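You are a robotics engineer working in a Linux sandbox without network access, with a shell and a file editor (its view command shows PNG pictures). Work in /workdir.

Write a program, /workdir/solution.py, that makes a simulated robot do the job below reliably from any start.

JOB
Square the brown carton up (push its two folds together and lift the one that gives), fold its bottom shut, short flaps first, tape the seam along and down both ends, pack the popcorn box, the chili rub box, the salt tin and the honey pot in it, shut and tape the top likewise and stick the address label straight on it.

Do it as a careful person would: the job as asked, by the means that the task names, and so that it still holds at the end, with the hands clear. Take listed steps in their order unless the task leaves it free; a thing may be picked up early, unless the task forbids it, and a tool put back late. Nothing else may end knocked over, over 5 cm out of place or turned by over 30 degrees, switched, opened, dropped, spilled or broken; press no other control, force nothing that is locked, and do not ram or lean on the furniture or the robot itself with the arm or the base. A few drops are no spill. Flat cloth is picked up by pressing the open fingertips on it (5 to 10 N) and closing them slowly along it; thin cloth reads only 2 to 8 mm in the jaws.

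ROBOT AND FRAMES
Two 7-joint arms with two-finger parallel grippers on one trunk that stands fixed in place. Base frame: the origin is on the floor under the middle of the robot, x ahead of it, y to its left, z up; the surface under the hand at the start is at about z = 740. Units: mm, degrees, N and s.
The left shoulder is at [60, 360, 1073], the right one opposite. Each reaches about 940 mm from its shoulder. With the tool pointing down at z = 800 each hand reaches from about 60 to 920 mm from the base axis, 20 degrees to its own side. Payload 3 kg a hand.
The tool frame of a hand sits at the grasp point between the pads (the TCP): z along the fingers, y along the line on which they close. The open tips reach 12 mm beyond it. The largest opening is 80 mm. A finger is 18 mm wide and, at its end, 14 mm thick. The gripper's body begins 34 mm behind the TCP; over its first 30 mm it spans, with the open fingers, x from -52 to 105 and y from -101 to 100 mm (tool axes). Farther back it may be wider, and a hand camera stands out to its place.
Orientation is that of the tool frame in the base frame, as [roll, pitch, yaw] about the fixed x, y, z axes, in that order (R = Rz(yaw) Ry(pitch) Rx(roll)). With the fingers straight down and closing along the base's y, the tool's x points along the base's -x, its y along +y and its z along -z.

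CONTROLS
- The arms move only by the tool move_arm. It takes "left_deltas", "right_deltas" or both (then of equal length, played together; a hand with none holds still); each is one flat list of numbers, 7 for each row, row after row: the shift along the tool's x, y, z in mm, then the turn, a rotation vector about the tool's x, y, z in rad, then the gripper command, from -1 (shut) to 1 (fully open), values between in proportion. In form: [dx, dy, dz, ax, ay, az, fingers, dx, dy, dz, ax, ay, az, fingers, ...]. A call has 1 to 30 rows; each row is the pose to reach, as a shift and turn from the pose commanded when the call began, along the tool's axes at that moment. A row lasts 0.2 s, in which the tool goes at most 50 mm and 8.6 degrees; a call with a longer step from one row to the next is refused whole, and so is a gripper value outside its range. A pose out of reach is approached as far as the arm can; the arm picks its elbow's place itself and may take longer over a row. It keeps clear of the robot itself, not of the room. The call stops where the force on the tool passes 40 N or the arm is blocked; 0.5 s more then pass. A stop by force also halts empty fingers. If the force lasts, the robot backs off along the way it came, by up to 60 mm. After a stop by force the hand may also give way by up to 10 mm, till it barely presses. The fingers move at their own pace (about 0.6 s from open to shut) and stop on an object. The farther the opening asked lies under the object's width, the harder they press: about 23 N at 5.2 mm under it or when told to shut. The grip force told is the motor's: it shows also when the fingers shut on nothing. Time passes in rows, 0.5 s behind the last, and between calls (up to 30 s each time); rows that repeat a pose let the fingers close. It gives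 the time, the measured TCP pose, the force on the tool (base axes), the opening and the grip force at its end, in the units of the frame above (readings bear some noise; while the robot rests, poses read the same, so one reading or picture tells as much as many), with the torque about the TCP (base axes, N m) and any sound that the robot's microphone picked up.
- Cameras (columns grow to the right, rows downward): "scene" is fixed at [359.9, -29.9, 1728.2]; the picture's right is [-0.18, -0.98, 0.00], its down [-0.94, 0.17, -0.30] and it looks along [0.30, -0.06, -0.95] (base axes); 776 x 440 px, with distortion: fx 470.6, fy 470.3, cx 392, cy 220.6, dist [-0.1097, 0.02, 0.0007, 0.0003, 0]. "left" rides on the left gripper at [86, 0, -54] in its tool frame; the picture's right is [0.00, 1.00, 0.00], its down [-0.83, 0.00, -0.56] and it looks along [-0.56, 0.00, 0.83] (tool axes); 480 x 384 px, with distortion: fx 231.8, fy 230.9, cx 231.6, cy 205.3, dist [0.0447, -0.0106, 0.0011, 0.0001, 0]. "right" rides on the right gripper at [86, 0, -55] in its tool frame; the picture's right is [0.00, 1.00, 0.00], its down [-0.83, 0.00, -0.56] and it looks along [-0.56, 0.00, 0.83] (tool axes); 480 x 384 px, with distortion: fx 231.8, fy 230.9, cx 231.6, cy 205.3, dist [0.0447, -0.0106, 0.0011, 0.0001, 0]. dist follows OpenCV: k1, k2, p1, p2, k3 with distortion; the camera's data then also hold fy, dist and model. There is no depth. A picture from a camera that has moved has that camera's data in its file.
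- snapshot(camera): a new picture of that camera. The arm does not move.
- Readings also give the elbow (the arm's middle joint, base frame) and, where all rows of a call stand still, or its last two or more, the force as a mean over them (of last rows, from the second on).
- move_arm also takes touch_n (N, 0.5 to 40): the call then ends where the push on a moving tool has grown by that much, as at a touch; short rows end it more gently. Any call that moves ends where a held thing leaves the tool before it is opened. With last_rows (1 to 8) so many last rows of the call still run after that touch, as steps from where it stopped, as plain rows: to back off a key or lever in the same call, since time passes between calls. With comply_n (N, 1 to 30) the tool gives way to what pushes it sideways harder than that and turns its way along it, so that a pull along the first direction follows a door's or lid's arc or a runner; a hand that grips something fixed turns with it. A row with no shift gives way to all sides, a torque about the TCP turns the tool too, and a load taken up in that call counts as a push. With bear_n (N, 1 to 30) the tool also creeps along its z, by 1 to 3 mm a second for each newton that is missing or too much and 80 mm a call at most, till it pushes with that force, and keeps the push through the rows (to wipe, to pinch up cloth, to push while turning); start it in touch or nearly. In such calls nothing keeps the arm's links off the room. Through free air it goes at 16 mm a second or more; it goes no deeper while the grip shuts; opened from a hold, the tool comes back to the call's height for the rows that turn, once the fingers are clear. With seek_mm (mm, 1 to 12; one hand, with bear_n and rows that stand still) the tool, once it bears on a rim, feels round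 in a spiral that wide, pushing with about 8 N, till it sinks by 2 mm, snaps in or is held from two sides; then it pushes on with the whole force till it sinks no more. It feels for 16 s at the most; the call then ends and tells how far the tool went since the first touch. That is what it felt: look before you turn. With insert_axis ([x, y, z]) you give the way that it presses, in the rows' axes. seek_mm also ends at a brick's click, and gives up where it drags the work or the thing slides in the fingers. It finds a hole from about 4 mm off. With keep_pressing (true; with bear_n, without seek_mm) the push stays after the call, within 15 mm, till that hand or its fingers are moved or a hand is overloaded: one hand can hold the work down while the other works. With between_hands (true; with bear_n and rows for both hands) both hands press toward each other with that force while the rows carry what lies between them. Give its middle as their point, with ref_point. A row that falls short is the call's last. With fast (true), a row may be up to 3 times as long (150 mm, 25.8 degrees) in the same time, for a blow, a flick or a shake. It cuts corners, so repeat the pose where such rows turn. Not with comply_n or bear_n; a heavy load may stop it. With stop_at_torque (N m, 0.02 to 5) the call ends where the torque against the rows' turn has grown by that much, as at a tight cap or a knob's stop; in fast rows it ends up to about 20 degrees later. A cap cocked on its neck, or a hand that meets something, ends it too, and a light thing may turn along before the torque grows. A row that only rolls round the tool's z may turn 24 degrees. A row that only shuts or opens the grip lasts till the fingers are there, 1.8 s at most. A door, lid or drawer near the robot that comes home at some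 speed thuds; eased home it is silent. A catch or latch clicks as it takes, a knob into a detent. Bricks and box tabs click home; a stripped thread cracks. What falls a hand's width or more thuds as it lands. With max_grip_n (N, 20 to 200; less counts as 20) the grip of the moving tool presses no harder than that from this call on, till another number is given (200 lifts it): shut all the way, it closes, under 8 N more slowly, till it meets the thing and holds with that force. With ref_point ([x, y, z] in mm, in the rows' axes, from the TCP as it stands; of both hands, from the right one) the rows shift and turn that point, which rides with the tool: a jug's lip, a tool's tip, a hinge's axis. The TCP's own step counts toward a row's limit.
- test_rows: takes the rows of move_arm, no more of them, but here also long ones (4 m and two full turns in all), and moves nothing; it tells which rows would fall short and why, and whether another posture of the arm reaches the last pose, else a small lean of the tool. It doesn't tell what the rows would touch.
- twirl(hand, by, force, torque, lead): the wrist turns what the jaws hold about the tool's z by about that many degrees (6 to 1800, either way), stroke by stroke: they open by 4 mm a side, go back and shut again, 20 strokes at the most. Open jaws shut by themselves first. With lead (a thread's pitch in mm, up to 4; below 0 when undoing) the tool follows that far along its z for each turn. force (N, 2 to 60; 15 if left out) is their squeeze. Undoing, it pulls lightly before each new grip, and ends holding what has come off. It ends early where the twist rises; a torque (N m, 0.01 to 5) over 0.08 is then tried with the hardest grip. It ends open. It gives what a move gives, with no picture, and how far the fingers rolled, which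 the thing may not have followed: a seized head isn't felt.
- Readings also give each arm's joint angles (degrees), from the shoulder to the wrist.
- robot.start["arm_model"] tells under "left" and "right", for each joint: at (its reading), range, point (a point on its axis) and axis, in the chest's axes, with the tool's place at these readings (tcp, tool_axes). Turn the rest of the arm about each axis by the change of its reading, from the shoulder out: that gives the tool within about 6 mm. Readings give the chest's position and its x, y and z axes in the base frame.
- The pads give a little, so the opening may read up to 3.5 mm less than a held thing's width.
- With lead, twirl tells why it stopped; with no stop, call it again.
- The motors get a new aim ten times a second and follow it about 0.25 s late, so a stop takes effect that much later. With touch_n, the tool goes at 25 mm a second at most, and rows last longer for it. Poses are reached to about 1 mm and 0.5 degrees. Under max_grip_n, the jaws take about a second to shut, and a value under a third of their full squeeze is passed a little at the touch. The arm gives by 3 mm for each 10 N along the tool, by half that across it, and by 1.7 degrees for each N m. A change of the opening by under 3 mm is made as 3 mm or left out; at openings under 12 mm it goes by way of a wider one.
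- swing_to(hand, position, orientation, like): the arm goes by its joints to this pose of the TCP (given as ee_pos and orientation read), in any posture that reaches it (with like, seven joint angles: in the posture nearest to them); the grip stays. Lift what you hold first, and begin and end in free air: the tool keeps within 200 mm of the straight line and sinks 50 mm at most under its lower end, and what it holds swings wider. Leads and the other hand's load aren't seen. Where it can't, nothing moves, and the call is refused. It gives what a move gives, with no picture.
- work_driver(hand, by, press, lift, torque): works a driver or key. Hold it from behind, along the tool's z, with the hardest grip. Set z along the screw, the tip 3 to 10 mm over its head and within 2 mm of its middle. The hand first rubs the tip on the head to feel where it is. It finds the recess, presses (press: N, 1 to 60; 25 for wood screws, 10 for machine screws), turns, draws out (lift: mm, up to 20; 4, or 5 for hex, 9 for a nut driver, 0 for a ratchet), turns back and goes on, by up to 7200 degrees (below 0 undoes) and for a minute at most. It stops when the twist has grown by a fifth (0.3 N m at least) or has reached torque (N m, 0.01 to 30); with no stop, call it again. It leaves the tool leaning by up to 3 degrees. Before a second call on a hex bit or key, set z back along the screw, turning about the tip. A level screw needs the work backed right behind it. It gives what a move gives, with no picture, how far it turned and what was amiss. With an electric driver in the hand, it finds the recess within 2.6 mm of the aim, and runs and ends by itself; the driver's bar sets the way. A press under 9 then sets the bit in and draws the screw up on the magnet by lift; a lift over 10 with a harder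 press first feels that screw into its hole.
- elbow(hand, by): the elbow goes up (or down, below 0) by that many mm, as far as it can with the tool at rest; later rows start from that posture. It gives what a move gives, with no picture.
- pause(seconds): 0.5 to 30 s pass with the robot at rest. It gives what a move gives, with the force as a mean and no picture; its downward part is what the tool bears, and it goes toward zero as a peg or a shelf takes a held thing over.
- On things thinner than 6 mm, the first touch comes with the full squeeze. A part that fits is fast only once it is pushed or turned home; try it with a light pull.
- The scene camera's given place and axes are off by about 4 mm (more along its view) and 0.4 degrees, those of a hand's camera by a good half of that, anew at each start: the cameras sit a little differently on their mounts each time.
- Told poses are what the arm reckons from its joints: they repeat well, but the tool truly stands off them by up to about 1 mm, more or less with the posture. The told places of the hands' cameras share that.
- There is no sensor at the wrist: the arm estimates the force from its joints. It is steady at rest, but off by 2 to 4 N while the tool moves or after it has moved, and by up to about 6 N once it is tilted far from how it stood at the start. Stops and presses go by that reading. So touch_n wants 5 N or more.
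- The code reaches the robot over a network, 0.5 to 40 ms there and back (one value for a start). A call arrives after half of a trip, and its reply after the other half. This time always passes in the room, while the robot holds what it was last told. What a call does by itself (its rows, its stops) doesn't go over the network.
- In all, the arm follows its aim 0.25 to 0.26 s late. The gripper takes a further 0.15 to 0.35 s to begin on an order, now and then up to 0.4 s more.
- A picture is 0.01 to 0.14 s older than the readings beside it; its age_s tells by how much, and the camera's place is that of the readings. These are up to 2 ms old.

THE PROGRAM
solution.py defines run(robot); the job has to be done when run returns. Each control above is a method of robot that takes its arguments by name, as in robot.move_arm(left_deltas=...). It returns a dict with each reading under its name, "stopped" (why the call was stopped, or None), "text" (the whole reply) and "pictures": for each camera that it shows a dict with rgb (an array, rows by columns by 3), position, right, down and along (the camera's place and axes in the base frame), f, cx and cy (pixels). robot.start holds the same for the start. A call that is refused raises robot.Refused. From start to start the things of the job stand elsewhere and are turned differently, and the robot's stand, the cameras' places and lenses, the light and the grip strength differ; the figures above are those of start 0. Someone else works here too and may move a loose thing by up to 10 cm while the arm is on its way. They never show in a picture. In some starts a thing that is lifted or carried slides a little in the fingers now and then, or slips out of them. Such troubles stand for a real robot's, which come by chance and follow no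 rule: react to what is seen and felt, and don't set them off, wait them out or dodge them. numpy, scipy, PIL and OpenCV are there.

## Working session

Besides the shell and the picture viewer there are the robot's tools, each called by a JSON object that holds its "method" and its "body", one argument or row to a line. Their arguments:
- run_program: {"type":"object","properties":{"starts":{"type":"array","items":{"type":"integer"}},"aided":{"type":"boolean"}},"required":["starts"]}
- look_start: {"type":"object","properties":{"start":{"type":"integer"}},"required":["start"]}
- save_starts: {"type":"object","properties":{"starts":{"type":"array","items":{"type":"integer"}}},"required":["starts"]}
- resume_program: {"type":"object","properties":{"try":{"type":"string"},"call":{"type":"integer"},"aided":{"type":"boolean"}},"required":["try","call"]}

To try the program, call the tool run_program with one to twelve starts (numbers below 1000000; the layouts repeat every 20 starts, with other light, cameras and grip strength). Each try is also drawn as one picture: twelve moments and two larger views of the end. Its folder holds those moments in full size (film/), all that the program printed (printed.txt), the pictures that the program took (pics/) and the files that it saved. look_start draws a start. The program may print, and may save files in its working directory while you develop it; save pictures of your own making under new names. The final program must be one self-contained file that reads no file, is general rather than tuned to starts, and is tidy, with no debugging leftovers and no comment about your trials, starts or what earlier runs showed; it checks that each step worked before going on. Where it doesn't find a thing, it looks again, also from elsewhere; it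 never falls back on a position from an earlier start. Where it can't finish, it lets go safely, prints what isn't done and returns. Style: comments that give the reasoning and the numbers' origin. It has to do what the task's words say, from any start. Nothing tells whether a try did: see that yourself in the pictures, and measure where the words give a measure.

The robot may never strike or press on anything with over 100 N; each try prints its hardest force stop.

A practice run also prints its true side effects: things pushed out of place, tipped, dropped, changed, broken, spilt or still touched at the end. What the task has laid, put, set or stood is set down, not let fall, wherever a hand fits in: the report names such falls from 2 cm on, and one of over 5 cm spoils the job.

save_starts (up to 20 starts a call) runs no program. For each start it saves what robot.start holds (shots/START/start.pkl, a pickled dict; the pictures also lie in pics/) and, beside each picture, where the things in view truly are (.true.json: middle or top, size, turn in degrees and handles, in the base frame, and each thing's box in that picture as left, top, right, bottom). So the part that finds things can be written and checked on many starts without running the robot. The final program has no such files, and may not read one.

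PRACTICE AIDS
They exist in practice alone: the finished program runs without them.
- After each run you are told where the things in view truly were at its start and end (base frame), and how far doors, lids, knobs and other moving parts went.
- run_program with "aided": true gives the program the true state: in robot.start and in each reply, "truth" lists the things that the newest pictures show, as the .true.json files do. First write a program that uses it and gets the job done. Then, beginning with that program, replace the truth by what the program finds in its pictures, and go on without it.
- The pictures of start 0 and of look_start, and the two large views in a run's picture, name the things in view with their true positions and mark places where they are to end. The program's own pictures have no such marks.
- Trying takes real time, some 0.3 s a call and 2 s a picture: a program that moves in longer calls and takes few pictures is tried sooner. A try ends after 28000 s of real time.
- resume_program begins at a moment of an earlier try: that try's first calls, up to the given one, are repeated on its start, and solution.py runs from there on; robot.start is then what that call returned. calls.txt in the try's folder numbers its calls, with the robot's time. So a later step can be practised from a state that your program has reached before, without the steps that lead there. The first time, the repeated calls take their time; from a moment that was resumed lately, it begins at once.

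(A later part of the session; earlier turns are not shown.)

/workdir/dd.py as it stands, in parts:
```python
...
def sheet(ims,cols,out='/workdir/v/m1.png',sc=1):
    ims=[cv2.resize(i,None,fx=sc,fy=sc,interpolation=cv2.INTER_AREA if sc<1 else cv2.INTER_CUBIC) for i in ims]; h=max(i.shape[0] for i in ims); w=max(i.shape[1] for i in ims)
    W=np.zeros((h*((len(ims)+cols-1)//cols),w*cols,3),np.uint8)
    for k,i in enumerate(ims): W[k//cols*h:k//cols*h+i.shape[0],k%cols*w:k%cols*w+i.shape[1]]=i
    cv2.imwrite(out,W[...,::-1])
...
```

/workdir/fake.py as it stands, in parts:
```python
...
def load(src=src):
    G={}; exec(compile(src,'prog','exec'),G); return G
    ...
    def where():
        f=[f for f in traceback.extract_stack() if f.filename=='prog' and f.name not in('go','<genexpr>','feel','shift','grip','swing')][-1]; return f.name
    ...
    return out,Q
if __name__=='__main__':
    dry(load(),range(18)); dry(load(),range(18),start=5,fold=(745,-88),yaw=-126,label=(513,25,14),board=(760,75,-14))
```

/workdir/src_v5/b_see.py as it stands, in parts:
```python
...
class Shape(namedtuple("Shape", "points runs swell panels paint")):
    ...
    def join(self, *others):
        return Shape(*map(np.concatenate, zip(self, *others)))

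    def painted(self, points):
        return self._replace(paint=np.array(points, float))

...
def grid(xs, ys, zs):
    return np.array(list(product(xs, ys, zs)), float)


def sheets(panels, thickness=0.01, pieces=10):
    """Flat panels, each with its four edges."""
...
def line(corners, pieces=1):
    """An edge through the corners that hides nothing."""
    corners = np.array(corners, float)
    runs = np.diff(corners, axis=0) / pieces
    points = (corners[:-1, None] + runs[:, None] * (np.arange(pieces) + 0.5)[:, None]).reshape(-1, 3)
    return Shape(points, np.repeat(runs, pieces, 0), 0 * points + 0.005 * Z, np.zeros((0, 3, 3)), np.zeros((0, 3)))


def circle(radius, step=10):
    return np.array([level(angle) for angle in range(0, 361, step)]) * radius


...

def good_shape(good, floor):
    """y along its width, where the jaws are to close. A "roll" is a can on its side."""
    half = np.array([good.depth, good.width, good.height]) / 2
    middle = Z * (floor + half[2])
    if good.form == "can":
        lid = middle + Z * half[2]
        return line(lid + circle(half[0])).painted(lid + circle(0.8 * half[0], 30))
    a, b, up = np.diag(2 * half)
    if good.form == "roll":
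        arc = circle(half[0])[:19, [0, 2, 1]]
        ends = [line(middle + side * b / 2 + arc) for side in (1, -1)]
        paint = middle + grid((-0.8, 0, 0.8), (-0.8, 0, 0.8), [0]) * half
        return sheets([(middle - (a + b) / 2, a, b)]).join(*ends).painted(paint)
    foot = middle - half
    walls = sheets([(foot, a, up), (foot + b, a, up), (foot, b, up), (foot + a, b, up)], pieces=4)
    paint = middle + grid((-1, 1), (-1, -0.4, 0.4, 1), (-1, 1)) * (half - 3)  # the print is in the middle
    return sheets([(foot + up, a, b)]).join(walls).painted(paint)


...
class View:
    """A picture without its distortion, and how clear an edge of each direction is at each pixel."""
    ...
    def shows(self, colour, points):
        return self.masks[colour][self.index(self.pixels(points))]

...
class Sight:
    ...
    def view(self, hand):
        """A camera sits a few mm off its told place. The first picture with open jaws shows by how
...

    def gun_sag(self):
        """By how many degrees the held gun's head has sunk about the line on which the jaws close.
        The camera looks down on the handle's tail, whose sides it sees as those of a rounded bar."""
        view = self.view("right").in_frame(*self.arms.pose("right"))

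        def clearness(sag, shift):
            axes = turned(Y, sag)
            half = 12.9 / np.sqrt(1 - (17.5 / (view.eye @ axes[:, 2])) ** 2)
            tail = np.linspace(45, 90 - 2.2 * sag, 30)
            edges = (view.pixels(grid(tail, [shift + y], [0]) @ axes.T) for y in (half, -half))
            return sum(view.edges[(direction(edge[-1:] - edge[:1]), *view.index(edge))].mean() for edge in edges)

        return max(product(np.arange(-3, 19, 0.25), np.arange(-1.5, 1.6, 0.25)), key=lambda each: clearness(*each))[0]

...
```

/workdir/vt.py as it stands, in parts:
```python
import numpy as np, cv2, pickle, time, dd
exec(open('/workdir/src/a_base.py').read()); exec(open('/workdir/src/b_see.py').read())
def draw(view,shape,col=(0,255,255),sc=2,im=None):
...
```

{"method": "run_program", "body": {
  "starts": [64,48,65,71,41,73,75,76,77,78],
  "aided": true
}}

```text
start 64: the program ran to its end; ended at 34 s after 23 calls; force stops 0; side effects: none; picture: runs/078_start64/film.png
truly, at the start (base frame, mm): brown carton middle [614.0, -172.0, 742.0], turned -104.0 degrees; popcorn box middle [706.0, 43.0, 771.0], turned -97.0 degrees; brown carton inside top [568.0, -160.0, 818.0], turned -104.0 degrees; chili rub box middle [718.0, 148.0, 768.0], turned -97.0 degrees; salt tin middle [801.0, 34.0, 772.0], turned -97.0 degrees; honey pot middle [813.0, 134.0, 775.0], turned -97.0 degrees; address label middle [523.0, 71.0, 815.0], turned -88.0 degrees; label feeder middle [548.0, 71.0, 777.0], turned -88.0 degrees; brown carton back bottom flap middle [488.0, -294.0, 751.0], turned to 0.0 degrees (shut 90.0, open 0.0); brown carton front bottom flap middle [525.0, -149.0, 742.0], turned to 0.0 degrees (shut 90.0, open 0.0); brown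 carton left bottom flap middle [538.0, -116.0, 748.0], turned to 0.0 degrees (shut 90.0, open 0.0); gift board middle [760.0, 90.0, 746.0], turned -97.0 degrees; brown carton back wall middle [576.0, -317.0, 751.0], turned to 178.0 degrees (shut 90.0, open 0.0); brown carton left wall middle [622.0, -138.0, 748.0], turned to 2.0 degrees (shut 90.0, open 0.0); brown carton right wall middle [568.0, -351.0, 744.0], turned to 2.0 degrees (shut 90.0, open 0.0); brown carton back top flap middle [665.0, -340.0, 751.0], turned to 0.0 degrees (shut 90.0, open 0.0)
truly, at the end (base frame, mm): brown carton middle [614.0, -172.0, 742.0], turned -104.0 degrees; popcorn box middle [706.0, 43.0, 771.0], turned -97.0 degrees; brown carton inside top [568.0, -160.0, 818.0], turned -104.0 degrees; chili rub box middle [718.0, 148.0, 768.0], turned -97.0 degrees; salt tin middle [801.0, 34.0, 772.0], turned -97.0 degrees; honey pot middle [813.0, 134.0, 775.0], turned -97.0 degrees; address label middle [523.0, 71.0, 815.0], turned -88.0 degrees; label feeder middle [548.0, 71.0, 777.0], turned -88.0 degrees; red tape gun middle [576.0, -539.0, 789.0], turned 173.0 degrees; brown carton right wall middle [568.0, -351.0, 744.0], turned to 2.0 degrees (shut 90.0, open 0.0); brown carton back wall middle [576.0, -317.0, 751.0], turned to 178.0 degrees (shut 90.0, open 0.0); brown carton back top flap middle [665.0, -340.0, 751.0], turned to 0.0 degrees (shut 90.0, open 0.0); gift board middle [760.0, 90.0, 746.0], turned -97.0 degrees; brown carton right bottom flap middle [483.0, -329.0, 744.0], turned to -0.0 degrees (shut 90.0, open 0.0); brown carton back bottom flap middle [488.0, -294.0, 751.0], turned to 0.0 degrees (shut 90.0, open 0.0); brown carton left bottom flap middle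 [538.0, -116.0, 748.0], turned to 0.0 degrees (shut 90.0, open 0.0)
truly, parts that move: brown carton back bottom flap turns from 90 (shut) to 0 (open) degrees: 0 at the start, 0 to 0 on the way, 0 at the end; brown carton front bottom flap turns from 90 (shut) to 0 (open) degrees: 0 at the start, 0 to 0 on the way, 0 at the end; brown carton left bottom flap turns from 90 (shut) to 0 (open) degrees: 0 at the start, 0 to 0 on the way, 0 at the end; brown carton back wall turns from 90 (shut) to 0 (open) degrees: 178 at the start, 178 to 178 on the way, 178 at the end; brown carton left wall turns from 90 (shut) to 0 (open) degrees: 2 at the start, 2 to 2 on the way, 2 at the end; brown carton right wall turns from 90 (shut) to 0 (open) degrees: 2 at the start, 2 to 2 on the way, 2 at the end; brown carton back top flap turns from 90 (shut) to 0 (open) degrees: 0 at the start, 0 to 0 on the way, 0 at the end; brown carton right top flap turns from 90 (shut) to 0 (open) degrees: -0 at the start, -0 to -0 on the way, -0 at the end

start 48: the program ran to its end; ended at 33 s after 23 calls; force stops 0; side effects: none; picture: runs/078_start48/film.png
truly, at the start (base frame, mm): brown carton middle [569.0, -193.0, 742.0], turned -75.0 degrees; popcorn box middle [695.0, 52.0, 771.0], turned -89.0 degrees; brown carton inside top [524.0, -205.0, 818.0], turned -75.0 degrees; chili rub box middle [694.0, 158.0, 768.0], turned -89.0 degrees; salt tin middle [791.0, 56.0, 772.0], turned -89.0 degrees; honey pot middle [790.0, 156.0, 775.0], turned -89.0 degrees; address label middle [526.0, 79.0, 815.0], turned -107.0 degrees; brown carton back bottom flap middle [521.0, -362.0, 751.0], turned to 0.0 degrees (shut 90.0, open 0.0); brown carton back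 wall middle [609.0, -337.0, 751.0], turned to 178.0 degrees (shut 90.0, open 0.0); brown carton right bottom flap middle [534.0, -394.0, 744.0], turned to -0.0 degrees (shut 90.0, open 0.0); brown carton right wall middle [619.0, -371.0, 744.0], turned to 2.0 degrees (shut 90.0, open 0.0); label feeder middle [551.0, 71.0, 777.0], turned -107.0 degrees; brown carton back top flap middle [697.0, -313.0, 751.0], turned to 0.0 degrees (shut 90.0, open 0.0); brown carton right top flap middle [703.0, -348.0, 744.0], turned to -0.0 degrees (shut 90.0, open 0.0); brown carton front bottom flap middle [481.0, -217.0, 742.0], turned to 0.0 degrees (shut 90.0, open 0.0); gift board middle [743.0, 105.0, 746.0], turned -89.0 degrees
truly, at the end (base frame, mm): brown carton middle [569.0, -193.0, 742.0], turned -75.0 degrees; popcorn box middle [695.0, 52.0, 771.0], turned -89.0 degrees; brown carton inside top [524.0, -205.0, 818.0], turned -75.0 degrees; chili rub box middle [694.0, 158.0, 768.0], turned -89.0 degrees; salt tin middle [791.0, 56.0, 772.0], turned -89.0 degrees; honey pot middle [790.0, 156.0, 775.0], turned -89.0 degrees; address label middle [526.0, 79.0, 815.0], turned -107.0 degrees; brown carton right bottom flap middle [534.0, -394.0, 744.0], turned to -0.0 degrees (shut 90.0, open 0.0); brown carton back bottom flap middle [521.0, -362.0, 751.0], turned to 0.0 degrees (shut 90.0, open 0.0); brown carton right wall middle [619.0, -371.0, 744.0], turned to 2.0 degrees (shut 90.0, open 0.0); red tape gun middle [543.0, -602.0, 789.0], turned -180.0 degrees; brown carton back wall middle [609.0, -337.0, 751.0], turned to 178.0 degrees (shut 90.0, open 0.0); brown carton right top flap middle [703.0, -348.0, 744.0], turned to -0.0 degrees (shut 90.0, open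 0.0); label feeder middle [551.0, 71.0, 777.0], turned -107.0 degrees; brown carton back top flap middle [697.0, -313.0, 751.0], turned to 0.0 degrees (shut 90.0, open 0.0); gift board middle [743.0, 105.0, 746.0], turned -89.0 degrees
truly, parts that move: brown carton back bottom flap turns from 90 (shut) to 0 (open) degrees: 0 at the start, 0 to 0 on the way, 0 at the end; brown carton back wall turns from 90 (shut) to 0 (open) degrees: 178 at the start, 178 to 178 on the way, 178 at the end; brown carton right bottom flap turns from 90 (shut) to 0 (open) degrees: -0 at the start, -0 to -0 on the way, -0 at the end; brown carton right wall turns from 90 (shut) to 0 (open) degrees: 2 at the start, 2 to 2 on the way, 2 at the end; brown carton back top flap turns from 90 (shut) to 0 (open) degrees: 0 at the start, 0 to 0 on the way, 0 at the end; brown carton right top flap turns from 90 (shut) to 0 (open) degrees: -0 at the start, -0 to -0 on the way, -0 at the end; brown carton front bottom flap turns from 90 (shut) to 0 (open) degrees: 0 at the start, 0 to 0 on the way, 0 at the end

start 65: the program ran to its end; ended at 21 s after 11 calls; force stops 0; side effects: none; picture: runs/078_start65/film.png
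truly, at the start (base frame, mm): brown carton middle [680.0, -178.0, 742.0], turned -126.0 degrees; popcorn box middle [701.0, 49.0, 771.0], turned -104.0 degrees; brown carton inside top [642.0, -150.0, 818.0], turned -126.0 degrees; chili rub box middle [727.0, 152.0, 768.0], turned -104.0 degrees; salt tin middle [795.0, 28.0, 772.0], turned -104.0 degrees; honey pot middle [819.0, 125.0, 775.0], turned -104.0 degrees; address label middle [513.0, 31.0, 815.0], turned -76.0 degrees; brown carton back bottom flap middle [518.0, -245.0, 751.0], turned to 0.0 degrees (shut 90.0, open 0.0); brown carton right bottom flap middle [500.0, -275.0, 744.0], turned to -0.0 degrees (shut 90.0, open 0.0); brown carton back wall middle [592.0, -299.0, 751.0], turned to 178.0 degrees (shut 90.0, open 0.0); brown carton right wall middle [571.0, -327.0, 744.0], turned to 2.0 degrees (shut 90.0, open 0.0); label feeder middle [538.0, 38.0, 777.0], turned -76.0 degrees; brown carton back top flap middle [666.0, -352.0, 751.0], turned to 0.0 degrees (shut 90.0, open 0.0); brown carton right top flap middle [642.0, -379.0, 744.0], turned to -0.0 degrees (shut 90.0, open 0.0); brown carton front bottom flap middle [606.0, -124.0, 742.0], turned to 0.0 degrees (shut 90.0, open 0.0); gift board middle [760.0, 88.0, 746.0], turned -104.0 degrees
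truly, at the end (base frame, mm): brown carton middle [680.0, -178.0, 742.0], turned -126.0 degrees; popcorn box middle [701.0, 49.0, 771.0], turned -104.0 degrees; brown carton inside top [642.0, -150.0, 818.0], turned -126.0 degrees; chili rub box middle [727.0, 152.0, 768.0], turned -104.0 degrees; salt tin middle [795.0, 28.0, 772.0], turned -104.0 degrees; honey pot middle [819.0, 125.0, 775.0], turned -104.0 degrees; address label middle [513.0, 31.0, 815.0], turned -76.0 degrees; red tape gun middle [577.0, -575.0, 827.0], turned -164.0 degrees; brown carton right top flap middle [642.0, -379.0, 744.0], turned to -0.0 degrees (shut 90.0, open 0.0); brown carton back top flap middle [666.0, -352.0, 751.0], turned to 0.0 degrees (shut 90.0, open 0.0); label feeder middle [538.0, 38.0, 777.0], turned -76.0 degrees; brown carton right wall middle [571.0, -327.0, 744.0], turned to 2.0 degrees (shut 90.0, open 0.0); gift board middle [760.0, 88.0, 746.0], turned -104.0 degrees; brown carton back wall middle [592.0, -299.0, 751.0], turned to 178.0 degrees (shut 90.0, open 0.0); brown carton right bottom flap middle [500.0, -275.0, 744.0], turned to -0.0 degrees (shut 90.0, open 0.0); brown carton front top flap middle [754.0, -231.0, 742.0], turned to 0.0 degrees (shut 90.0, open 0.0)
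truly, parts that move: brown carton back bottom flap turns from 90 (shut) to 0 (open) degrees: 0 at the start, 0 to 0 on the way, 0 at the end; brown carton right bottom flap turns from 90 (shut) to 0 (open) degrees: -0 at the start, -0 to -0 on the way, -0 at the end; brown carton back wall turns from 90 (shut) to 0 (open) degrees: 178 at the start, 178 to 178 on the way, 178 at the end; brown carton right wall turns from 90 (shut) to 0 (open) degrees: 2 at the start, 2 to 2 on the way, 2 at the end; brown carton back top flap turns from 90 (shut) to 0 (open) degrees: 0 at the start, 0 to 0 on the way, 0 at the end; brown carton right top flap turns from 90 (shut) to 0 (open) degrees: -0 at the start, -0 to -0 on the way, -0 at the end; brown carton front bottom flap turns from 90 (shut) to 0 (open) degrees: 0 at the start, 0 to 0 on the way, 0 at the end; brown carton front top flap turns from 90 (shut) to 0 (open) degrees: 0 at the start, 0 to 0 on the way, 0 at the end
EXC OutOfReach('a pose is out of reach') ['shift:186', 'go:150']

start 71: the program ran to its end; ended at 19 s after 11 calls; force stops 0; side effects: none; picture: runs/078_start71/film.png
truly, at the start (base frame, mm): brown carton middle [634.0, -166.0, 742.0], turned -80.0 degrees; popcorn box middle [698.0, 50.0, 771.0], turned -99.0 degrees; brown carton inside top [587.0, -174.0, 818.0], turned -80.0 degrees; chili rub box middle [715.0, 155.0, 768.0], turned -99.0 degrees; salt tin middle [793.0, 38.0, 772.0], turned -99.0 degrees; honey pot middle [809.0, 136.0, 775.0], turned -99.0 degrees; address label middle [511.0, 47.0, 815.0], turned -93.0 degrees; brown carton back bottom flap middle [569.0, -329.0, 751.0], turned to 0.0 degrees (shut 90.0, open 0.0); brown carton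 right bottom flap middle [578.0, -363.0, 744.0], turned to -0.0 degrees (shut 90.0, open 0.0); brown carton back wall middle [659.0, -313.0, 751.0], turned to 178.0 degrees (shut 90.0, open 0.0); brown carton right wall middle [665.0, -348.0, 744.0], turned to 2.0 degrees (shut 90.0, open 0.0); brown carton front bottom flap middle [544.0, -181.0, 742.0], turned to 0.0 degrees (shut 90.0, open 0.0); brown carton back top flap middle [749.0, -298.0, 751.0], turned to 0.0 degrees (shut 90.0, open 0.0); brown carton left bottom flap middle [541.0, -146.0, 748.0], turned to 0.0 degrees (shut 90.0, open 0.0); brown carton left wall middle [628.0, -131.0, 748.0], turned to 2.0 degrees (shut 90.0, open 0.0); label feeder middle [537.0, 45.0, 777.0], turned -93.0 degrees
truly, at the end (base frame, mm): brown carton middle [634.0, -166.0, 742.0], turned -80.0 degrees; popcorn box middle [698.0, 50.0, 771.0], turned -99.0 degrees; brown carton inside top [587.0, -174.0, 818.0], turned -80.0 degrees; chili rub box middle [715.0, 155.0, 768.0], turned -99.0 degrees; salt tin middle [793.0, 38.0, 772.0], turned -99.0 degrees; honey pot middle [809.0, 136.0, 775.0], turned -99.0 degrees; address label middle [511.0, 47.0, 815.0], turned -93.0 degrees; red tape gun middle [588.0, -527.0, 769.0], turned 179.0 degrees; label feeder middle [537.0, 45.0, 777.0], turned -93.0 degrees; brown carton right bottom flap middle [578.0, -363.0, 744.0], turned to -0.0 degrees (shut 90.0, open 0.0); brown carton right wall middle [665.0, -348.0, 744.0], turned to 2.0 degrees (shut 90.0, open 0.0); brown carton back bottom flap middle [569.0, -329.0, 751.0], turned to 0.0 degrees (shut 90.0, open 0.0); brown carton back wall middle [659.0, -313.0, 751.0], turned to 178.0 degrees (shut 90.0, open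 0.0); brown carton back top flap middle [749.0, -298.0, 751.0], turned to 0.0 degrees (shut 90.0, open 0.0); gift board middle [754.0, 95.0, 746.0], turned -99.0 degrees; sachet middle [638.0, -870.0, 751.0], turned -90.0 degrees
truly, parts that move: brown carton back bottom flap turns from 90 (shut) to 0 (open) degrees: 0 at the start, 0 to 0 on the way, 0 at the end; brown carton right bottom flap turns from 90 (shut) to 0 (open) degrees: -0 at the start, -0 to -0 on the way, -0 at the end; brown carton back wall turns from 90 (shut) to 0 (open) degrees: 178 at the start, 178 to 178 on the way, 178 at the end; brown carton right wall turns from 90 (shut) to 0 (open) degrees: 2 at the start, 2 to 2 on the way, 2 at the end; brown carton front bottom flap turns from 90 (shut) to 0 (open) degrees: 0 at the start, 0 to 0 on the way, 0 at the end; brown carton back top flap turns from 90 (shut) to 0 (open) degrees: 0 at the start, 0 to 0 on the way, 0 at the end; brown carton left bottom flap turns from 90 (shut) to 0 (open) degrees: 0 at the start, 0 to 0 on the way, 0 at the end; brown carton left wall turns from 90 (shut) to 0 (open) degrees: 2 at the start, 2 to 2 on the way, 2 at the end
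EXC OutOfReach('a pose is out of reach') ['shift:186', 'go:150']

start 41: the program ran to its end; ended at 21 s after 11 calls; force stops 0; side effects: none; picture: runs/078_start41/film.png
truly, at the start (base frame, mm): brown carton middle [680.0, -177.0, 742.0], turned -110.0 degrees; popcorn box middle [706.0, 23.0, 771.0], turned -94.0 degrees; brown carton inside top [636.0, -161.0, 818.0], turned -110.0 degrees; chili rub box middle [714.0, 129.0, 768.0], turned -94.0 degrees; salt tin middle [802.0, 19.0, 772.0], turned -94.0 degrees; honey pot middle [809.0, 119.0, 775.0], turned -94.0 degrees; address label middle [532.0, 60.0, 815.0], turned -76.0 degrees; brown carton back bottom flap middle [543.0, -287.0, 751.0], turned to 0.0 degrees (shut 90.0, open 0.0); brown carton back wall middle [628.0, -318.0, 751.0], turned to 178.0 degrees (shut 90.0, open 0.0); label feeder middle [557.0, 66.0, 777.0], turned -76.0 degrees; brown carton right bottom flap middle [534.0, -321.0, 744.0], turned to -0.0 degrees (shut 90.0, open 0.0); brown carton right wall middle [616.0, -351.0, 744.0], turned to 2.0 degrees (shut 90.0, open 0.0); brown carton back top flap middle [714.0, -349.0, 751.0], turned to 0.0 degrees (shut 90.0, open 0.0); brown carton front bottom flap middle [594.0, -146.0, 742.0], turned to 0.0 degrees (shut 90.0, open 0.0); brown carton right top flap middle [699.0, -381.0, 744.0], turned to -0.0 degrees (shut 90.0, open 0.0); brown carton left bottom flap middle [610.0, -114.0, 748.0], turned to 0.0 degrees (shut 90.0, open 0.0)
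truly, at the end (base frame, mm): brown carton middle [680.0, -177.0, 742.0], turned -110.0 degrees; popcorn box middle [706.0, 23.0, 771.0], turned -94.0 degrees; brown carton inside top [636.0, -161.0, 818.0], turned -110.0 degrees; chili rub box middle [714.0, 129.0, 768.0], turned -94.0 degrees; salt tin middle [802.0, 19.0, 772.0], turned -94.0 degrees; honey pot middle [809.0, 119.0, 775.0], turned -94.0 degrees; address label middle [532.0, 60.0, 815.0], turned -76.0 degrees; red tape gun middle [568.0, -577.0, 789.0], turned 146.0 degrees; label feeder middle [557.0, 66.0, 777.0], turned -76.0 degrees; brown carton right top flap middle [699.0, -381.0, 744.0], turned to -0.0 degrees (shut 90.0, open 0.0); brown carton right wall middle [616.0, -351.0, 744.0], turned to 2.0 degrees (shut 90.0, open 0.0); brown carton back top flap middle [714.0, -349.0, 751.0], turned to 0.0 degrees (shut 90.0, open 0.0); brown carton back wall middle [628.0, -318.0, 751.0], turned to 178.0 degrees (shut 90.0, open 0.0); gift board middle [758.0, 73.0, 746.0], turned -94.0 degrees; brown carton right bottom flap middle [534.0, -321.0, 744.0], turned to -0.0 degrees (shut 90.0, open 0.0)
truly, parts that move: brown carton back bottom flap turns from 90 (shut) to 0 (open) degrees: 0 at the start, 0 to 0 on the way, 0 at the end; brown carton back wall turns from 90 (shut) to 0 (open) degrees: 178 at the start, 178 to 178 on the way, 178 at the end; brown carton right bottom flap turns from 90 (shut) to 0 (open) degrees: -0 at the start, -0 to -0 on the way, -0 at the end; brown carton right wall turns from 90 (shut) to 0 (open) degrees: 2 at the start, 2 to 2 on the way, 2 at the end; brown carton back top flap turns from 90 (shut) to 0 (open) degrees: 0 at the start, 0 to 0 on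 the way, 0 at the end; brown carton front bottom flap turns from 90 (shut) to 0 (open) degrees: 0 at the start, 0 to 0 on the way, 0 at the end; brown carton right top flap turns from 90 (shut) to 0 (open) degrees: -0 at the start, -0 to -0 on the way, -0 at the end; brown carton left bottom flap turns from 90 (shut) to 0 (open) degrees: 0 at the start, 0 to 0 on the way, 0 at the end
EXC OutOfReach('a pose is out of reach') ['shift:186', 'go:150']

start 73: the program ran to its end; ended at 19 s after 11 calls; force stops 0; side effects: none; picture: runs/078_start73/film.png
truly, at the start (base frame, mm): brown carton middle [678.0, -187.0, 742.0], turned -100.0 degrees; popcorn box middle [698.0, 26.0, 771.0], turned -93.0 degrees; brown carton inside top [632.0, -179.0, 818.0], turned -100.0 degrees; chili rub box middle [703.0, 132.0, 768.0], turned -93.0 degrees; salt tin middle [794.0, 24.0, 772.0], turned -93.0 degrees; honey pot middle [799.0, 124.0, 775.0], turned -93.0 degrees; address label middle [525.0, 61.0, 815.0], turned -112.0 degrees; brown carton back bottom flap middle [562.0, -318.0, 751.0], turned to 0.0 degrees (shut 90.0, open 0.0); brown carton right bottom flap middle [559.0, -354.0, 744.0], turned to -0.0 degrees (shut 90.0, open 0.0); brown carton back wall middle [652.0, -335.0, 751.0], turned to 178.0 degrees (shut 90.0, open 0.0); brown carton right wall middle [645.0, -369.0, 744.0], turned to 2.0 degrees (shut 90.0, open 0.0); label feeder middle [549.0, 51.0, 777.0], turned -112.0 degrees; brown carton front bottom flap middle [588.0, -171.0, 742.0], turned to 0.0 degrees (shut 90.0, open 0.0); brown carton left bottom flap middle [598.0, -137.0, 748.0], turned to 0.0 degrees (shut 90.0, open 0.0); brown carton back top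 flap middle [741.0, -351.0, 751.0], turned to 0.0 degrees (shut 90.0, open 0.0); brown carton right top flap middle [731.0, -385.0, 744.0], turned to -0.0 degrees (shut 90.0, open 0.0)
truly, at the end (base frame, mm): brown carton middle [678.0, -187.0, 742.0], turned -100.0 degrees; popcorn box middle [698.0, 26.0, 771.0], turned -93.0 degrees; brown carton inside top [632.0, -179.0, 818.0], turned -100.0 degrees; chili rub box middle [703.0, 132.0, 768.0], turned -93.0 degrees; salt tin middle [794.0, 24.0, 772.0], turned -93.0 degrees; honey pot middle [799.0, 124.0, 775.0], turned -93.0 degrees; address label middle [525.0, 61.0, 815.0], turned -112.0 degrees; red tape gun middle [673.0, -505.0, 789.0], turned -166.0 degrees; label feeder middle [549.0, 51.0, 777.0], turned -112.0 degrees; gift board middle [749.0, 77.0, 746.0], turned -93.0 degrees; brown carton back top flap middle [741.0, -351.0, 751.0], turned to 0.0 degrees (shut 90.0, open 0.0); brown carton back wall middle [652.0, -335.0, 751.0], turned to 178.0 degrees (shut 90.0, open 0.0); brown carton right bottom flap middle [559.0, -354.0, 744.0], turned to -0.0 degrees (shut 90.0, open 0.0); brown carton back bottom flap middle [562.0, -318.0, 751.0], turned to 0.0 degrees (shut 90.0, open 0.0)
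truly, parts that move: brown carton back bottom flap turns from 90 (shut) to 0 (open) degrees: 0 at the start, 0 to 0 on the way, 0 at the end; brown carton right bottom flap turns from 90 (shut) to 0 (open) degrees: -0 at the start, -0 to -0 on the way, -0 at the end; brown carton back wall turns from 90 (shut) to 0 (open) degrees: 178 at the start, 178 to 178 on the way, 178 at the end; brown carton right wall turns from 90 (shut) to 0 (open) degrees: 2 at the start, 2 to 2 on the way, 2 at the end; brown carton front bottom flap turns from 90 (shut) to 0 (open) degrees: 0 at the start, 0 to 0 on the way, 0 at the end; brown carton left bottom flap turns from 90 (shut) to 0 (open) degrees: 0 at the start, 0 to 0 on the way, 0 at the end; brown carton back top flap turns from 90 (shut) to 0 (open) degrees: 0 at the start, 0 to 0 on the way, 0 at the end; brown carton right top flap turns from 90 (shut) to 0 (open) degrees: -0 at the start, -0 to -0 on the way, -0 at the end
EXC OutOfReach('a pose is out of reach') ['shift:186', 'go:150']

start 75: the program ran to its end; ended at 20 s after 11 calls; force stops 0; side effects: none; picture: runs/078_start75/film.png
truly, at the start (base frame, mm): brown carton middle [616.0, -185.0, 742.0], turned -81.0 degrees; popcorn box middle [706.0, 39.0, 771.0], turned -100.0 degrees; brown carton inside top [569.0, -193.0, 818.0], turned -81.0 degrees; chili rub box middle [724.0, 143.0, 768.0], turned -100.0 degrees; salt tin middle [801.0, 25.0, 772.0], turned -100.0 degrees; honey pot middle [818.0, 124.0, 775.0], turned -100.0 degrees; address label middle [546.0, 82.0, 815.0], turned -85.0 degrees; label feeder middle [572.0, 84.0, 777.0], turned -85.0 degrees; brown carton back bottom flap middle [550.0, -348.0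, 751.0], turned to 0.0 degrees (shut 90.0, open 0.0); brown carton front bottom flap middle [526.0, -200.0, 742.0], turned to 0.0 degrees (shut 90.0, open 0.0); brown carton back wall middle [640.0, -333.0, 751.0], turned to 178.0 degrees (shut 90.0, open 0.0); brown carton left bottom flap middle [524.0, -165.0, 748.0], turned to 0.0 degrees (shut 90.0, open 0.0); brown carton left wall middle [610.0, -150.0, 748.0], turned to 2.0 degrees (shut 90.0, open 0.0); brown carton back top flap middle [730.0, -318.0, 751.0], turned to 0.0 degrees (shut 90.0, open 0.0); gift board middle [762.0, 83.0, 746.0], turned -100.0 degrees; brown carton front top flap middle [706.0, -170.0, 742.0], turned to 0.0 degrees (shut 90.0, open 0.0)
truly, at the end (base frame, mm): brown carton middle [623.0, -150.0, 746.0], turned -90.0 degrees; popcorn box middle [706.0, 39.0, 771.0], turned -100.0 degrees; brown carton inside top [576.0, -153.0, 822.0], turned -90.0 degrees; chili rub box middle [724.0, 143.0, 768.0], turned -100.0 degrees; salt tin middle [801.0, 25.0, 772.0], turned -100.0 degrees; honey pot middle [818.0, 124.0, 775.0], turned -100.0 degrees; address label middle [546.0, 82.0, 815.0], turned -85.0 degrees; label feeder middle [572.0, 84.0, 777.0], turned -85.0 degrees; red tape gun middle [615.0, -429.0, 791.0], turned -161.0 degrees; brown carton right wall middle [623.0, -335.0, 742.0], turned to 2.0 degrees (shut 90.0, open 0.0); brown carton back wall middle [623.0, -300.0, 750.0], turned to 178.0 degrees (shut 90.0, open 0.0); gift board middle [762.0, 83.0, 746.0], turned -100.0 degrees; brown carton back top flap middle [714.0, -300.0, 749.0], turned to 0.6 degrees (shut 90.0, open 0.0); brown carton back bottom flap middle [531.0, -300.0, 749.0], turned to 0.0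 degrees (shut 90.0, open 0.0); brown carton left bottom flap middle [535.0, -115.0, 753.0], turned to 0.0 degrees (shut 90.0, open 0.0); brown carton left wall middle [623.0, -115.0, 753.0], turned to 2.0 degrees (shut 90.0, open 0.0)
truly, parts that move: brown carton back bottom flap turns from 90 (shut) to 0 (open) degrees: 0 at the start, 0 to 0 on the way, 0 at the end; brown carton front bottom flap turns from 90 (shut) to 0 (open) degrees: 0 at the start, 0 to 0 on the way, 0 at the end; brown carton back wall turns from 90 (shut) to 0 (open) degrees: 178 at the start, 178 to 178 on the way, 178 at the end; brown carton left bottom flap turns from 90 (shut) to 0 (open) degrees: 0 at the start, 0 to 0 on the way, 0 at the end; brown carton left wall turns from 90 (shut) to 0 (open) degrees: 2 at the start, 2 to 2 on the way, 2 at the end; brown carton back top flap turns from 90 (shut) to 0 (open) degrees: 0 at the start, 0 to 0.6 on the way, 0.6 at the end; brown carton front top flap turns from 90 (shut) to 0 (open) degrees: 0 at the start, 0 to 0 on the way, 0 at the end; brown carton right bottom flap turns from 90 (shut) to 0 (open) degrees: -0 at the start, -0 to 0.3 on the way, 0.3 at the end
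EXC OutOfReach('a pose is out of reach') ['shift:186', 'go:150']

start 76: the program ran to its end; ended at 19 s after 11 calls; force stops 0; side effects: none; picture: runs/078_start76/film.png
truly, at the start (base frame, mm): brown carton middle [624.0, -167.0, 742.0], turned -99.0 degrees; popcorn box middle [709.0, 34.0, 771.0], turned -96.0 degrees; brown carton inside top [578.0, -160.0, 818.0], turned -99.0 degrees; chili rub box middle [721.0, 139.0, 768.0], turned -96.0 degrees; salt tin middle [805.0, 26.0, 772.0], turned -96.0 degrees; honey pot middle [816.0, 125.0, 775.0], turned -96.0 degrees; address label middle [541.0, 83.0, 815.0], turned -85.0 degrees; brown carton back wall middle [600.0, -315.0, 751.0], turned to 178.0 degrees (shut 90.0, open 0.0); brown carton back top flap middle [690.0, -330.0, 751.0], turned to 0.0 degrees (shut 90.0, open 0.0); brown carton right wall middle [594.0, -350.0, 744.0], turned to 2.0 degrees (shut 90.0, open 0.0); brown carton back bottom flap middle [510.0, -301.0, 751.0], turned to 0.0 degrees (shut 90.0, open 0.0); label feeder middle [567.0, 85.0, 777.0], turned -85.0 degrees; brown carton right top flap middle [681.0, -364.0, 744.0], turned to -0.0 degrees (shut 90.0, open 0.0); brown carton right bottom flap middle [508.0, -336.0, 744.0], turned to -0.0 degrees (shut 90.0, open 0.0); brown carton left wall middle [630.0, -133.0, 748.0], turned to 2.0 degrees (shut 90.0, open 0.0); brown carton front top flap middle [714.0, -182.0, 742.0], turned to 0.0 degrees (shut 90.0, open 0.0)
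truly, at the end (base frame, mm): brown carton middle [624.0, -167.0, 742.0], turned -99.0 degrees; popcorn box middle [709.0, 34.0, 771.0], turned -96.0 degrees; brown carton inside top [578.0, -160.0, 818.0], turned -99.0 degrees; chili rub box middle [721.0, 139.0, 768.0], turned -96.0 degrees; salt tin middle [805.0, 26.0, 772.0], turned -96.0 degrees; honey pot middle [816.0, 125.0, 775.0], turned -96.0 degrees; address label middle [541.0, 83.0, 815.0], turned -85.0 degrees; red tape gun middle [590.0, -586.0, 827.0], turned -177.0 degrees; label feeder middle [567.0, 85.0, 777.0], turned -85.0 degrees; sachet middle [638.0, -870.0, 751.0], turned -90.0 degrees; blue t-shirt middle [838.0, -866.0, 768.0], its own corners (two of the hem, then the upper outer ends) [[775.0, -848.0, 742.0], [804.0, -935.0, 742.0], [834.0, -962.0, 741.0], [794.0, -783.0, 741.0]], the middle of its top edge [938.0, -887.0, 742.0], 20% lying open; brown carton right top flap middle [681.0, -364.0, 744.0], turned to -0.0 degrees (shut 90.0, open 0.0); brown carton right wall middle [594.0, -350.0, 744.0], turned to 2.0 degrees (shut 90.0, open 0.0); brown carton back top flap middle [690.0, -330.0, 751.0], turned to 0.0 degrees (shut 90.0, open 0.0); brown carton back wall middle [600.0, -315.0, 751.0], turned to 178.0 degrees (shut 90.0, open 0.0); brown carton left bottom flap middle [543.0, -119.0, 748.0], turned to 0.0 degrees (shut 90.0, open 0.0)
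truly, parts that move: brown carton back wall turns from 90 (shut) to 0 (open) degrees: 178 at the start, 178 to 178 on the way, 178 at the end; brown carton back top flap turns from 90 (shut) to 0 (open) degrees: 0 at the start, 0 to 0 on the way, 0 at the end; brown carton right wall turns from 90 (shut) to 0 (open) degrees: 2 at the start, 2 to 2 on the way, 2 at the end; brown carton back bottom flap turns from 90 (shut) to 0 (open) degrees: 0 at the start, 0 to 0 on the way, 0 at the end; brown carton right top flap turns from 90 (shut) to 0 (open) degrees: -0 at the start, -0 to -0 on the way, -0 at the end; brown carton right bottom flap turns from 90 (shut) to 0 (open) degrees: -0 at the start, -0 to -0 on the way, -0 at the end; brown carton left wall turns from 90 (shut) to 0 (open) degrees: 2 at the start, 2 to 2 on the way, 2 at the end; brown carton front top flap turns from 90 (shut) to 0 (open) degrees: 0 at the start, 0 to 0 on the way, 0 at the end
EXC OutOfReach('a pose is out of reach') ['shift:186', 'go:150']

start 77: the program ran to its end; ended at 19 s after 11 calls; force stops 0; side effects: none; picture: runs/078_start77/film.png
truly, at the start (base frame, mm): brown carton middle [623.0, -194.0, 742.0], turned -102.0 degrees; popcorn box middle [691.0, 44.0, 771.0], turned -94.0 degrees; brown carton inside top [577.0, -185.0, 818.0], turned -102.0 degrees; chili rub box middle [698.0, 150.0, 768.0], turned -94.0 degrees; salt tin middle [787.0, 40.0, 772.0], turned -94.0 degrees; honey pot middle [794.0, 140.0, 775.0], turned -94.0 degrees; address label middle [506.0, 85.0, 815.0], turned -97.0 degrees; label feeder middle [532.0, 82.0, 777.0], turned -97.0 degrees; gift board middle [743.0, 94.0, 746.0], turned -94.0 degrees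; brown carton back wall middle [592.0, -341.0, 751.0], turned to 178.0 degrees (shut 90.0, open 0.0); brown carton back bottom flap middle [503.0, -323.0, 751.0], turned to 0.0 degrees (shut 90.0, open 0.0); brown carton front bottom flap middle [533.0, -176.0, 742.0], turned to 0.0 degrees (shut 90.0, open 0.0); brown carton left wall middle [630.0, -160.0, 748.0], turned to 2.0 degrees (shut 90.0, open 0.0); brown carton left bottom flap middle [544.0, -142.0, 748.0], turned to 0.0 degrees (shut 90.0, open 0.0); brown carton right wall middle [585.0, -376.0, 744.0], turned to 2.0 degrees (shut 90.0, open 0.0); brown carton right bottom flap middle [500.0, -358.0, 744.0], turned to -0.0 degrees (shut 90.0, open 0.0)
truly, at the end (base frame, mm): brown carton middle [621.0, -142.0, 742.0], turned -118.0 degrees; popcorn box middle [691.0, 44.0, 771.0], turned -94.0 degrees; brown carton inside top [579.0, -120.0, 818.0], turned -118.0 degrees; chili rub box middle [698.0, 150.0, 768.0], turned -94.0 degrees; salt tin middle [787.0, 40.0, 772.0], turned -94.0 degrees; honey pot middle [794.0, 140.0, 775.0], turned -94.0 degrees; address label middle [506.0, 85.0, 815.0], turned -97.0 degrees; red tape gun middle [731.0, -507.0, 789.0], turned 171.0 degrees; label feeder middle [532.0, 82.0, 777.0], turned -97.0 degrees; gift board middle [743.0, 94.0, 746.0], turned -94.0 degrees; brown carton left bottom flap middle [560.0, -70.0, 748.0], turned to 0.0 degrees (shut 90.0, open 0.0); brown carton right top flap middle [610.0, -347.0, 744.0], turned to 0.0 degrees (shut 90.0, open 0.0); brown carton back top flap middle [630.0, -318.0, 751.0], turned to 0.4 degrees (shut 90.0, open 0.0); brown carton front bottom flap middle [540.0, -99.0, 742.0], turned to 0.0 degrees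 (shut 90.0, open 0.0); brown carton left wall middle [637.0, -111.0, 748.0], turned to 2.0 degrees (shut 90.0, open 0.0); brown carton right wall middle [533.0, -305.0, 744.0], turned to 2.0 degrees (shut 90.0, open 0.0)
truly, parts that move: brown carton back wall turns from 90 (shut) to 0 (open) degrees: 178 at the start, 178 to 178 on the way, 178 at the end; brown carton back bottom flap turns from 90 (shut) to 0 (open) degrees: 0 at the start, 0 to 0 on the way, 0 at the end; brown carton front bottom flap turns from 90 (shut) to 0 (open) degrees: 0 at the start, 0 to 0 on the way, 0 at the end; brown carton left wall turns from 90 (shut) to 0 (open) degrees: 2 at the start, 2 to 2 on the way, 2 at the end; brown carton left bottom flap turns from 90 (shut) to 0 (open) degrees: 0 at the start, 0 to 0 on the way, 0 at the end; brown carton right wall turns from 90 (shut) to 0 (open) degrees: 2 at the start, 2 to 2 on the way, 2 at the end; brown carton right bottom flap turns from 90 (shut) to 0 (open) degrees: -0 at the start, -0 to -0 on the way, -0 at the end; brown carton right top flap turns from 90 (shut) to 0 (open) degrees: -0 at the start, -0 to -0 on the way, 0 at the end
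EXC OutOfReach('a pose is out of reach') ['shift:186', 'go:150']

start 78: the program ran to its end; ended at 19 s after 11 calls; force stops 0; side effects: none; picture: runs/078_start78/film.png
truly, at the start (base frame, mm): brown carton middle [585.0, -218.0, 742.0], turned -96.0 degrees; popcorn box middle [695.0, 21.0, 771.0], turned -101.0 degrees; brown carton inside top [538.0, -213.0, 818.0], turned -96.0 degrees; chili rub box middle [715.0, 125.0, 768.0], turned -101.0 degrees; salt tin middle [790.0, 6.0, 772.0], turned -101.0 degrees; honey pot middle [809.0, 104.0, 775.0], turned -101.0 degrees; address label middle [529.0, 35.0, 815.0], turned -99.0 degrees; label feeder middle [554.0, 31.0, 777.0], turned -99.0 degrees; brown carton back wall middle [569.0, -367.0, 751.0], turned to 178.0 degrees (shut 90.0, open 0.0); brown carton back bottom flap middle [478.0, -358.0, 751.0], turned to 0.0 degrees (shut 90.0, open 0.0); brown carton right wall middle [565.0, -402.0, 744.0], turned to 2.0 degrees (shut 90.0, open 0.0); brown carton back top flap middle [660.0, -377.0, 751.0], turned to 0.0 degrees (shut 90.0, open 0.0); brown carton right bottom flap middle [478.0, -393.0, 744.0], turned to -0.0 degrees (shut 90.0, open 0.0); brown carton left wall middle [588.0, -183.0, 748.0], turned to 2.0 degrees (shut 90.0, open 0.0); brown carton front bottom flap middle [494.0, -209.0, 742.0], turned to 0.0 degrees (shut 90.0, open 0.0); brown carton left bottom flap middle [501.0, -174.0, 748.0], turned to 0.0 degrees (shut 90.0, open 0.0)
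truly, at the end (base frame, mm): brown carton middle [585.0, -218.0, 742.0], turned -96.0 degrees; popcorn box middle [695.0, 21.0, 771.0], turned -101.0 degrees; brown carton inside top [538.0, -213.0, 818.0], turned -96.0 degrees; chili rub box middle [715.0, 125.0, 768.0], turned -101.0 degrees; salt tin middle [790.0, 6.0, 772.0], turned -101.0 degrees; honey pot middle [809.0, 104.0, 775.0], turned -101.0 degrees; address label middle [529.0, 35.0, 815.0], turned -99.0 degrees; red tape gun middle [635.0, -536.0, 789.0], turned -154.0 degrees; brown carton back top flap middle [660.0, -377.0, 751.0], turned to 0.0 degrees (shut 90.0, open 0.0); brown carton right wall middle [565.0, -402.0, 744.0], turned to 2.0 degrees (shut 90.0, open 0.0); label feeder middle [554.0, 31.0, 777.0], turned -99.0 degrees; brown carton back wall middle [569.0, -367.0, 751.0], turned to 178.0 degrees (shut 90.0, open 0.0); brown carton back bottom flap middle [478.0, -358.0, 751.0], turned to 0.0 degrees (shut 90.0, open 0.0); gift board middle [752.0, 64.0, 746.0], turned -101.0 degrees; brown carton front top flap middle [675.0, -228.0, 742.0], turned to 0.0 degrees (shut 90.0, open 0.0); carton leaflet middle [976.0, -309.0, 873.0], turned -97.0 degrees
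truly, parts that move: brown carton back wall turns from 90 (shut) to 0 (open) degrees: 178 at the start, 178 to 178 on the way, 178 at the end; brown carton back bottom flap turns from 90 (shut) to 0 (open) degrees: 0 at the start, 0 to 0 on the way, 0 at the end; brown carton right wall turns from 90 (shut) to 0 (open) degrees: 2 at the start, 2 to 2 on the way, 2 at the end; brown carton back top flap turns from 90 (shut) to 0 (open) degrees: 0 at the start, 0 to 0 on the way, 0 at the end; brown carton right bottom flap turns from 90 (shut) to 0 (open) degrees: -0 at the start, -0 to -0 on the way, -0 at the end; brown carton left wall turns from 90 (shut) to 0 (open) degrees: 2 at the start, 2 to 2 on the way, 2 at the end; brown carton front bottom flap turns from 90 (shut) to 0 (open) degrees: 0 at the start, 0 to 0 on the way, 0 at the end; brown carton left bottom flap turns from 90 (shut) to 0 (open) degrees: 0 at the start, 0 to 0 on the way, 0 at the end
EXC OutOfReach('a pose is out of reach') ['shift:186', 'go:150']
```

```bash
cd /workdir && export OMP_NUM_THREADS=1 && python - <<'E'
s=open('src/b_see.py').read()
def rep(a,b):
    global s
    assert s.count(a)==1,(s.count(a),a); s=s.replace(a,b)
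rep('''def good_shape(good, floor):''','''def fallen_gun_shape():
    """The gun as seen from any side: the handle, which is 22 by 28, and both rims of roll and roller."""
    corner, a, b, c = np.array([-113, -10.3, -13]), 128 * X, 20.6 * Y, 26 * Z
    handle = sheets([(corner, a, b), (corner + c, a, b), (corner, a, c), (corner + b, a, c)], pieces=4)
    rims = [line(np.array([x, y, z]) + circle(radius, step)) for z in (-24, 26)
            for x, y, radius, step in ((74.5, 29, 54, 15), (180.5, -32.5, 12, 45))]
    return handle.join(*rims).painted(grid(range(-105, 10, 16), (-6, 6), (-8, 8)))


def good_shape(good, floor):''')
rep('''    def gun_sag(self):''','''    def fallen_gun(self, views):
        """Origin and axes of the gun in any pose. Its handle is the longest straight run of places
        that are red in most of the views; the roll tells its ends and its sides apart."""
        def votes(points):
            return sum(view.shows("red", points) for view in views)

        def pose(values):
            return values[:3], Rotation.from_euler("ZYX", values[3:], degrees=True).as_matrix()

        places = grid(range(460, 980, 7), range(-860, -60, 7), range(750, 1000, 7))
        red = places[votes(places) >= 3]
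        if not len(red):
            return None
        slants = grid(range(0, 180, 10), range(-60, 61, 10), [0])
        runs = Rotation.from_euler("ZYX", slants, degrees=True).apply(X)[:, None] * np.linspace(-60, 60, 9)[:, None]
        merits = np.array([votes(red[:, None] + run).sum(1) for run in runs])
        middle = red[merits.max(0).argmax()]
        for _ in range(3):
            near = red[np.linalg.norm(red - middle, axis=1) < 70]
            middle = near.mean(0)
        ...

    def gun_sag(self):''')
open('/tmp/b_try.py','w').write(s)
E
cat > t_fall.py <<'E'
import sys,glob,time,numpy as np,cv2,dd,fake
G=fake.load(); globals().update({k:v for k,v in G.items() if k[0]!='_'})
def cases():
    for s in(41,71):
        D=[dd.load(f) for n in range(16,21) for f in glob.glob(f'runs/077_start{s}/d{n:03d}_gun.pkl')]; yield f'077_{s}',[d['pics'][0] for d in D],D[0]['T']['red tape gun']
    for f in sorted(glob.glob('runs/*/d*_fallen.pkl')):
        d=dd.load(f); yield f[5:],d['pics'],d['T'].get('red tape gun')
if __name__=='__main__':
  for nm,pics,T in cases():
    views=[View(p) for p in pics]
    places=grid(range(460,980,6),range(-860,-60,6),range(750,1000,6)); v=sum(w.shows('red',places) for w in views)
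    print(nm,T['handles'],[int((v>=k).sum()) for k in(2,3,4,5)],[np.round(places[v>=k].mean(0)) for k in(3,4,5) if (v>=k).any()])
    dd.sheet([np.where(w.masks['red'][...,None],(0,255,0),p['rgb']).astype(np.uint8) for w,p in zip(views,pics)],5,f'/tmp/f_{nm[:11].replace("/","")}.png',0.62)
E
python t_fall.py; python -c "
import cv2,glob,numpy as np
cv2.imwrite('/tmp/m.png',np.vstack([cv2.imread(f) for f in sorted(glob.glob('/tmp/f_*.png'))]))"
```

```text
077_41 [[832.0, -269.0, 786.0]] [1993, 1146, 466, 76] [array([ 818., -274.,  790.]), array([ 802., -281.,  794.]), array([ 777., -297.,  815.])]
077_71 [[919.0, -239.0, 875.0]] [4160, 2332, 1290, 324] [array([ 917., -244.,  873.]), array([ 921., -242.,  877.]), array([ 937., -234.,  890.])]
078_start48/d003_fallen.pkl [[637.0, -602.0, 772.0]] [2746, 1427, 923, 686] [array([ 616., -599.,  788.]), array([ 618., -600.,  781.]), array([ 622., -601.,  776.])]
078_start64/d003_fallen.pkl [[669.0, -550.0, 772.0]] [2738, 1516, 997, 786] [array([ 647., -548.,  790.]), array([ 651., -549.,  784.]), array([ 654., -550.,  781.])]
```

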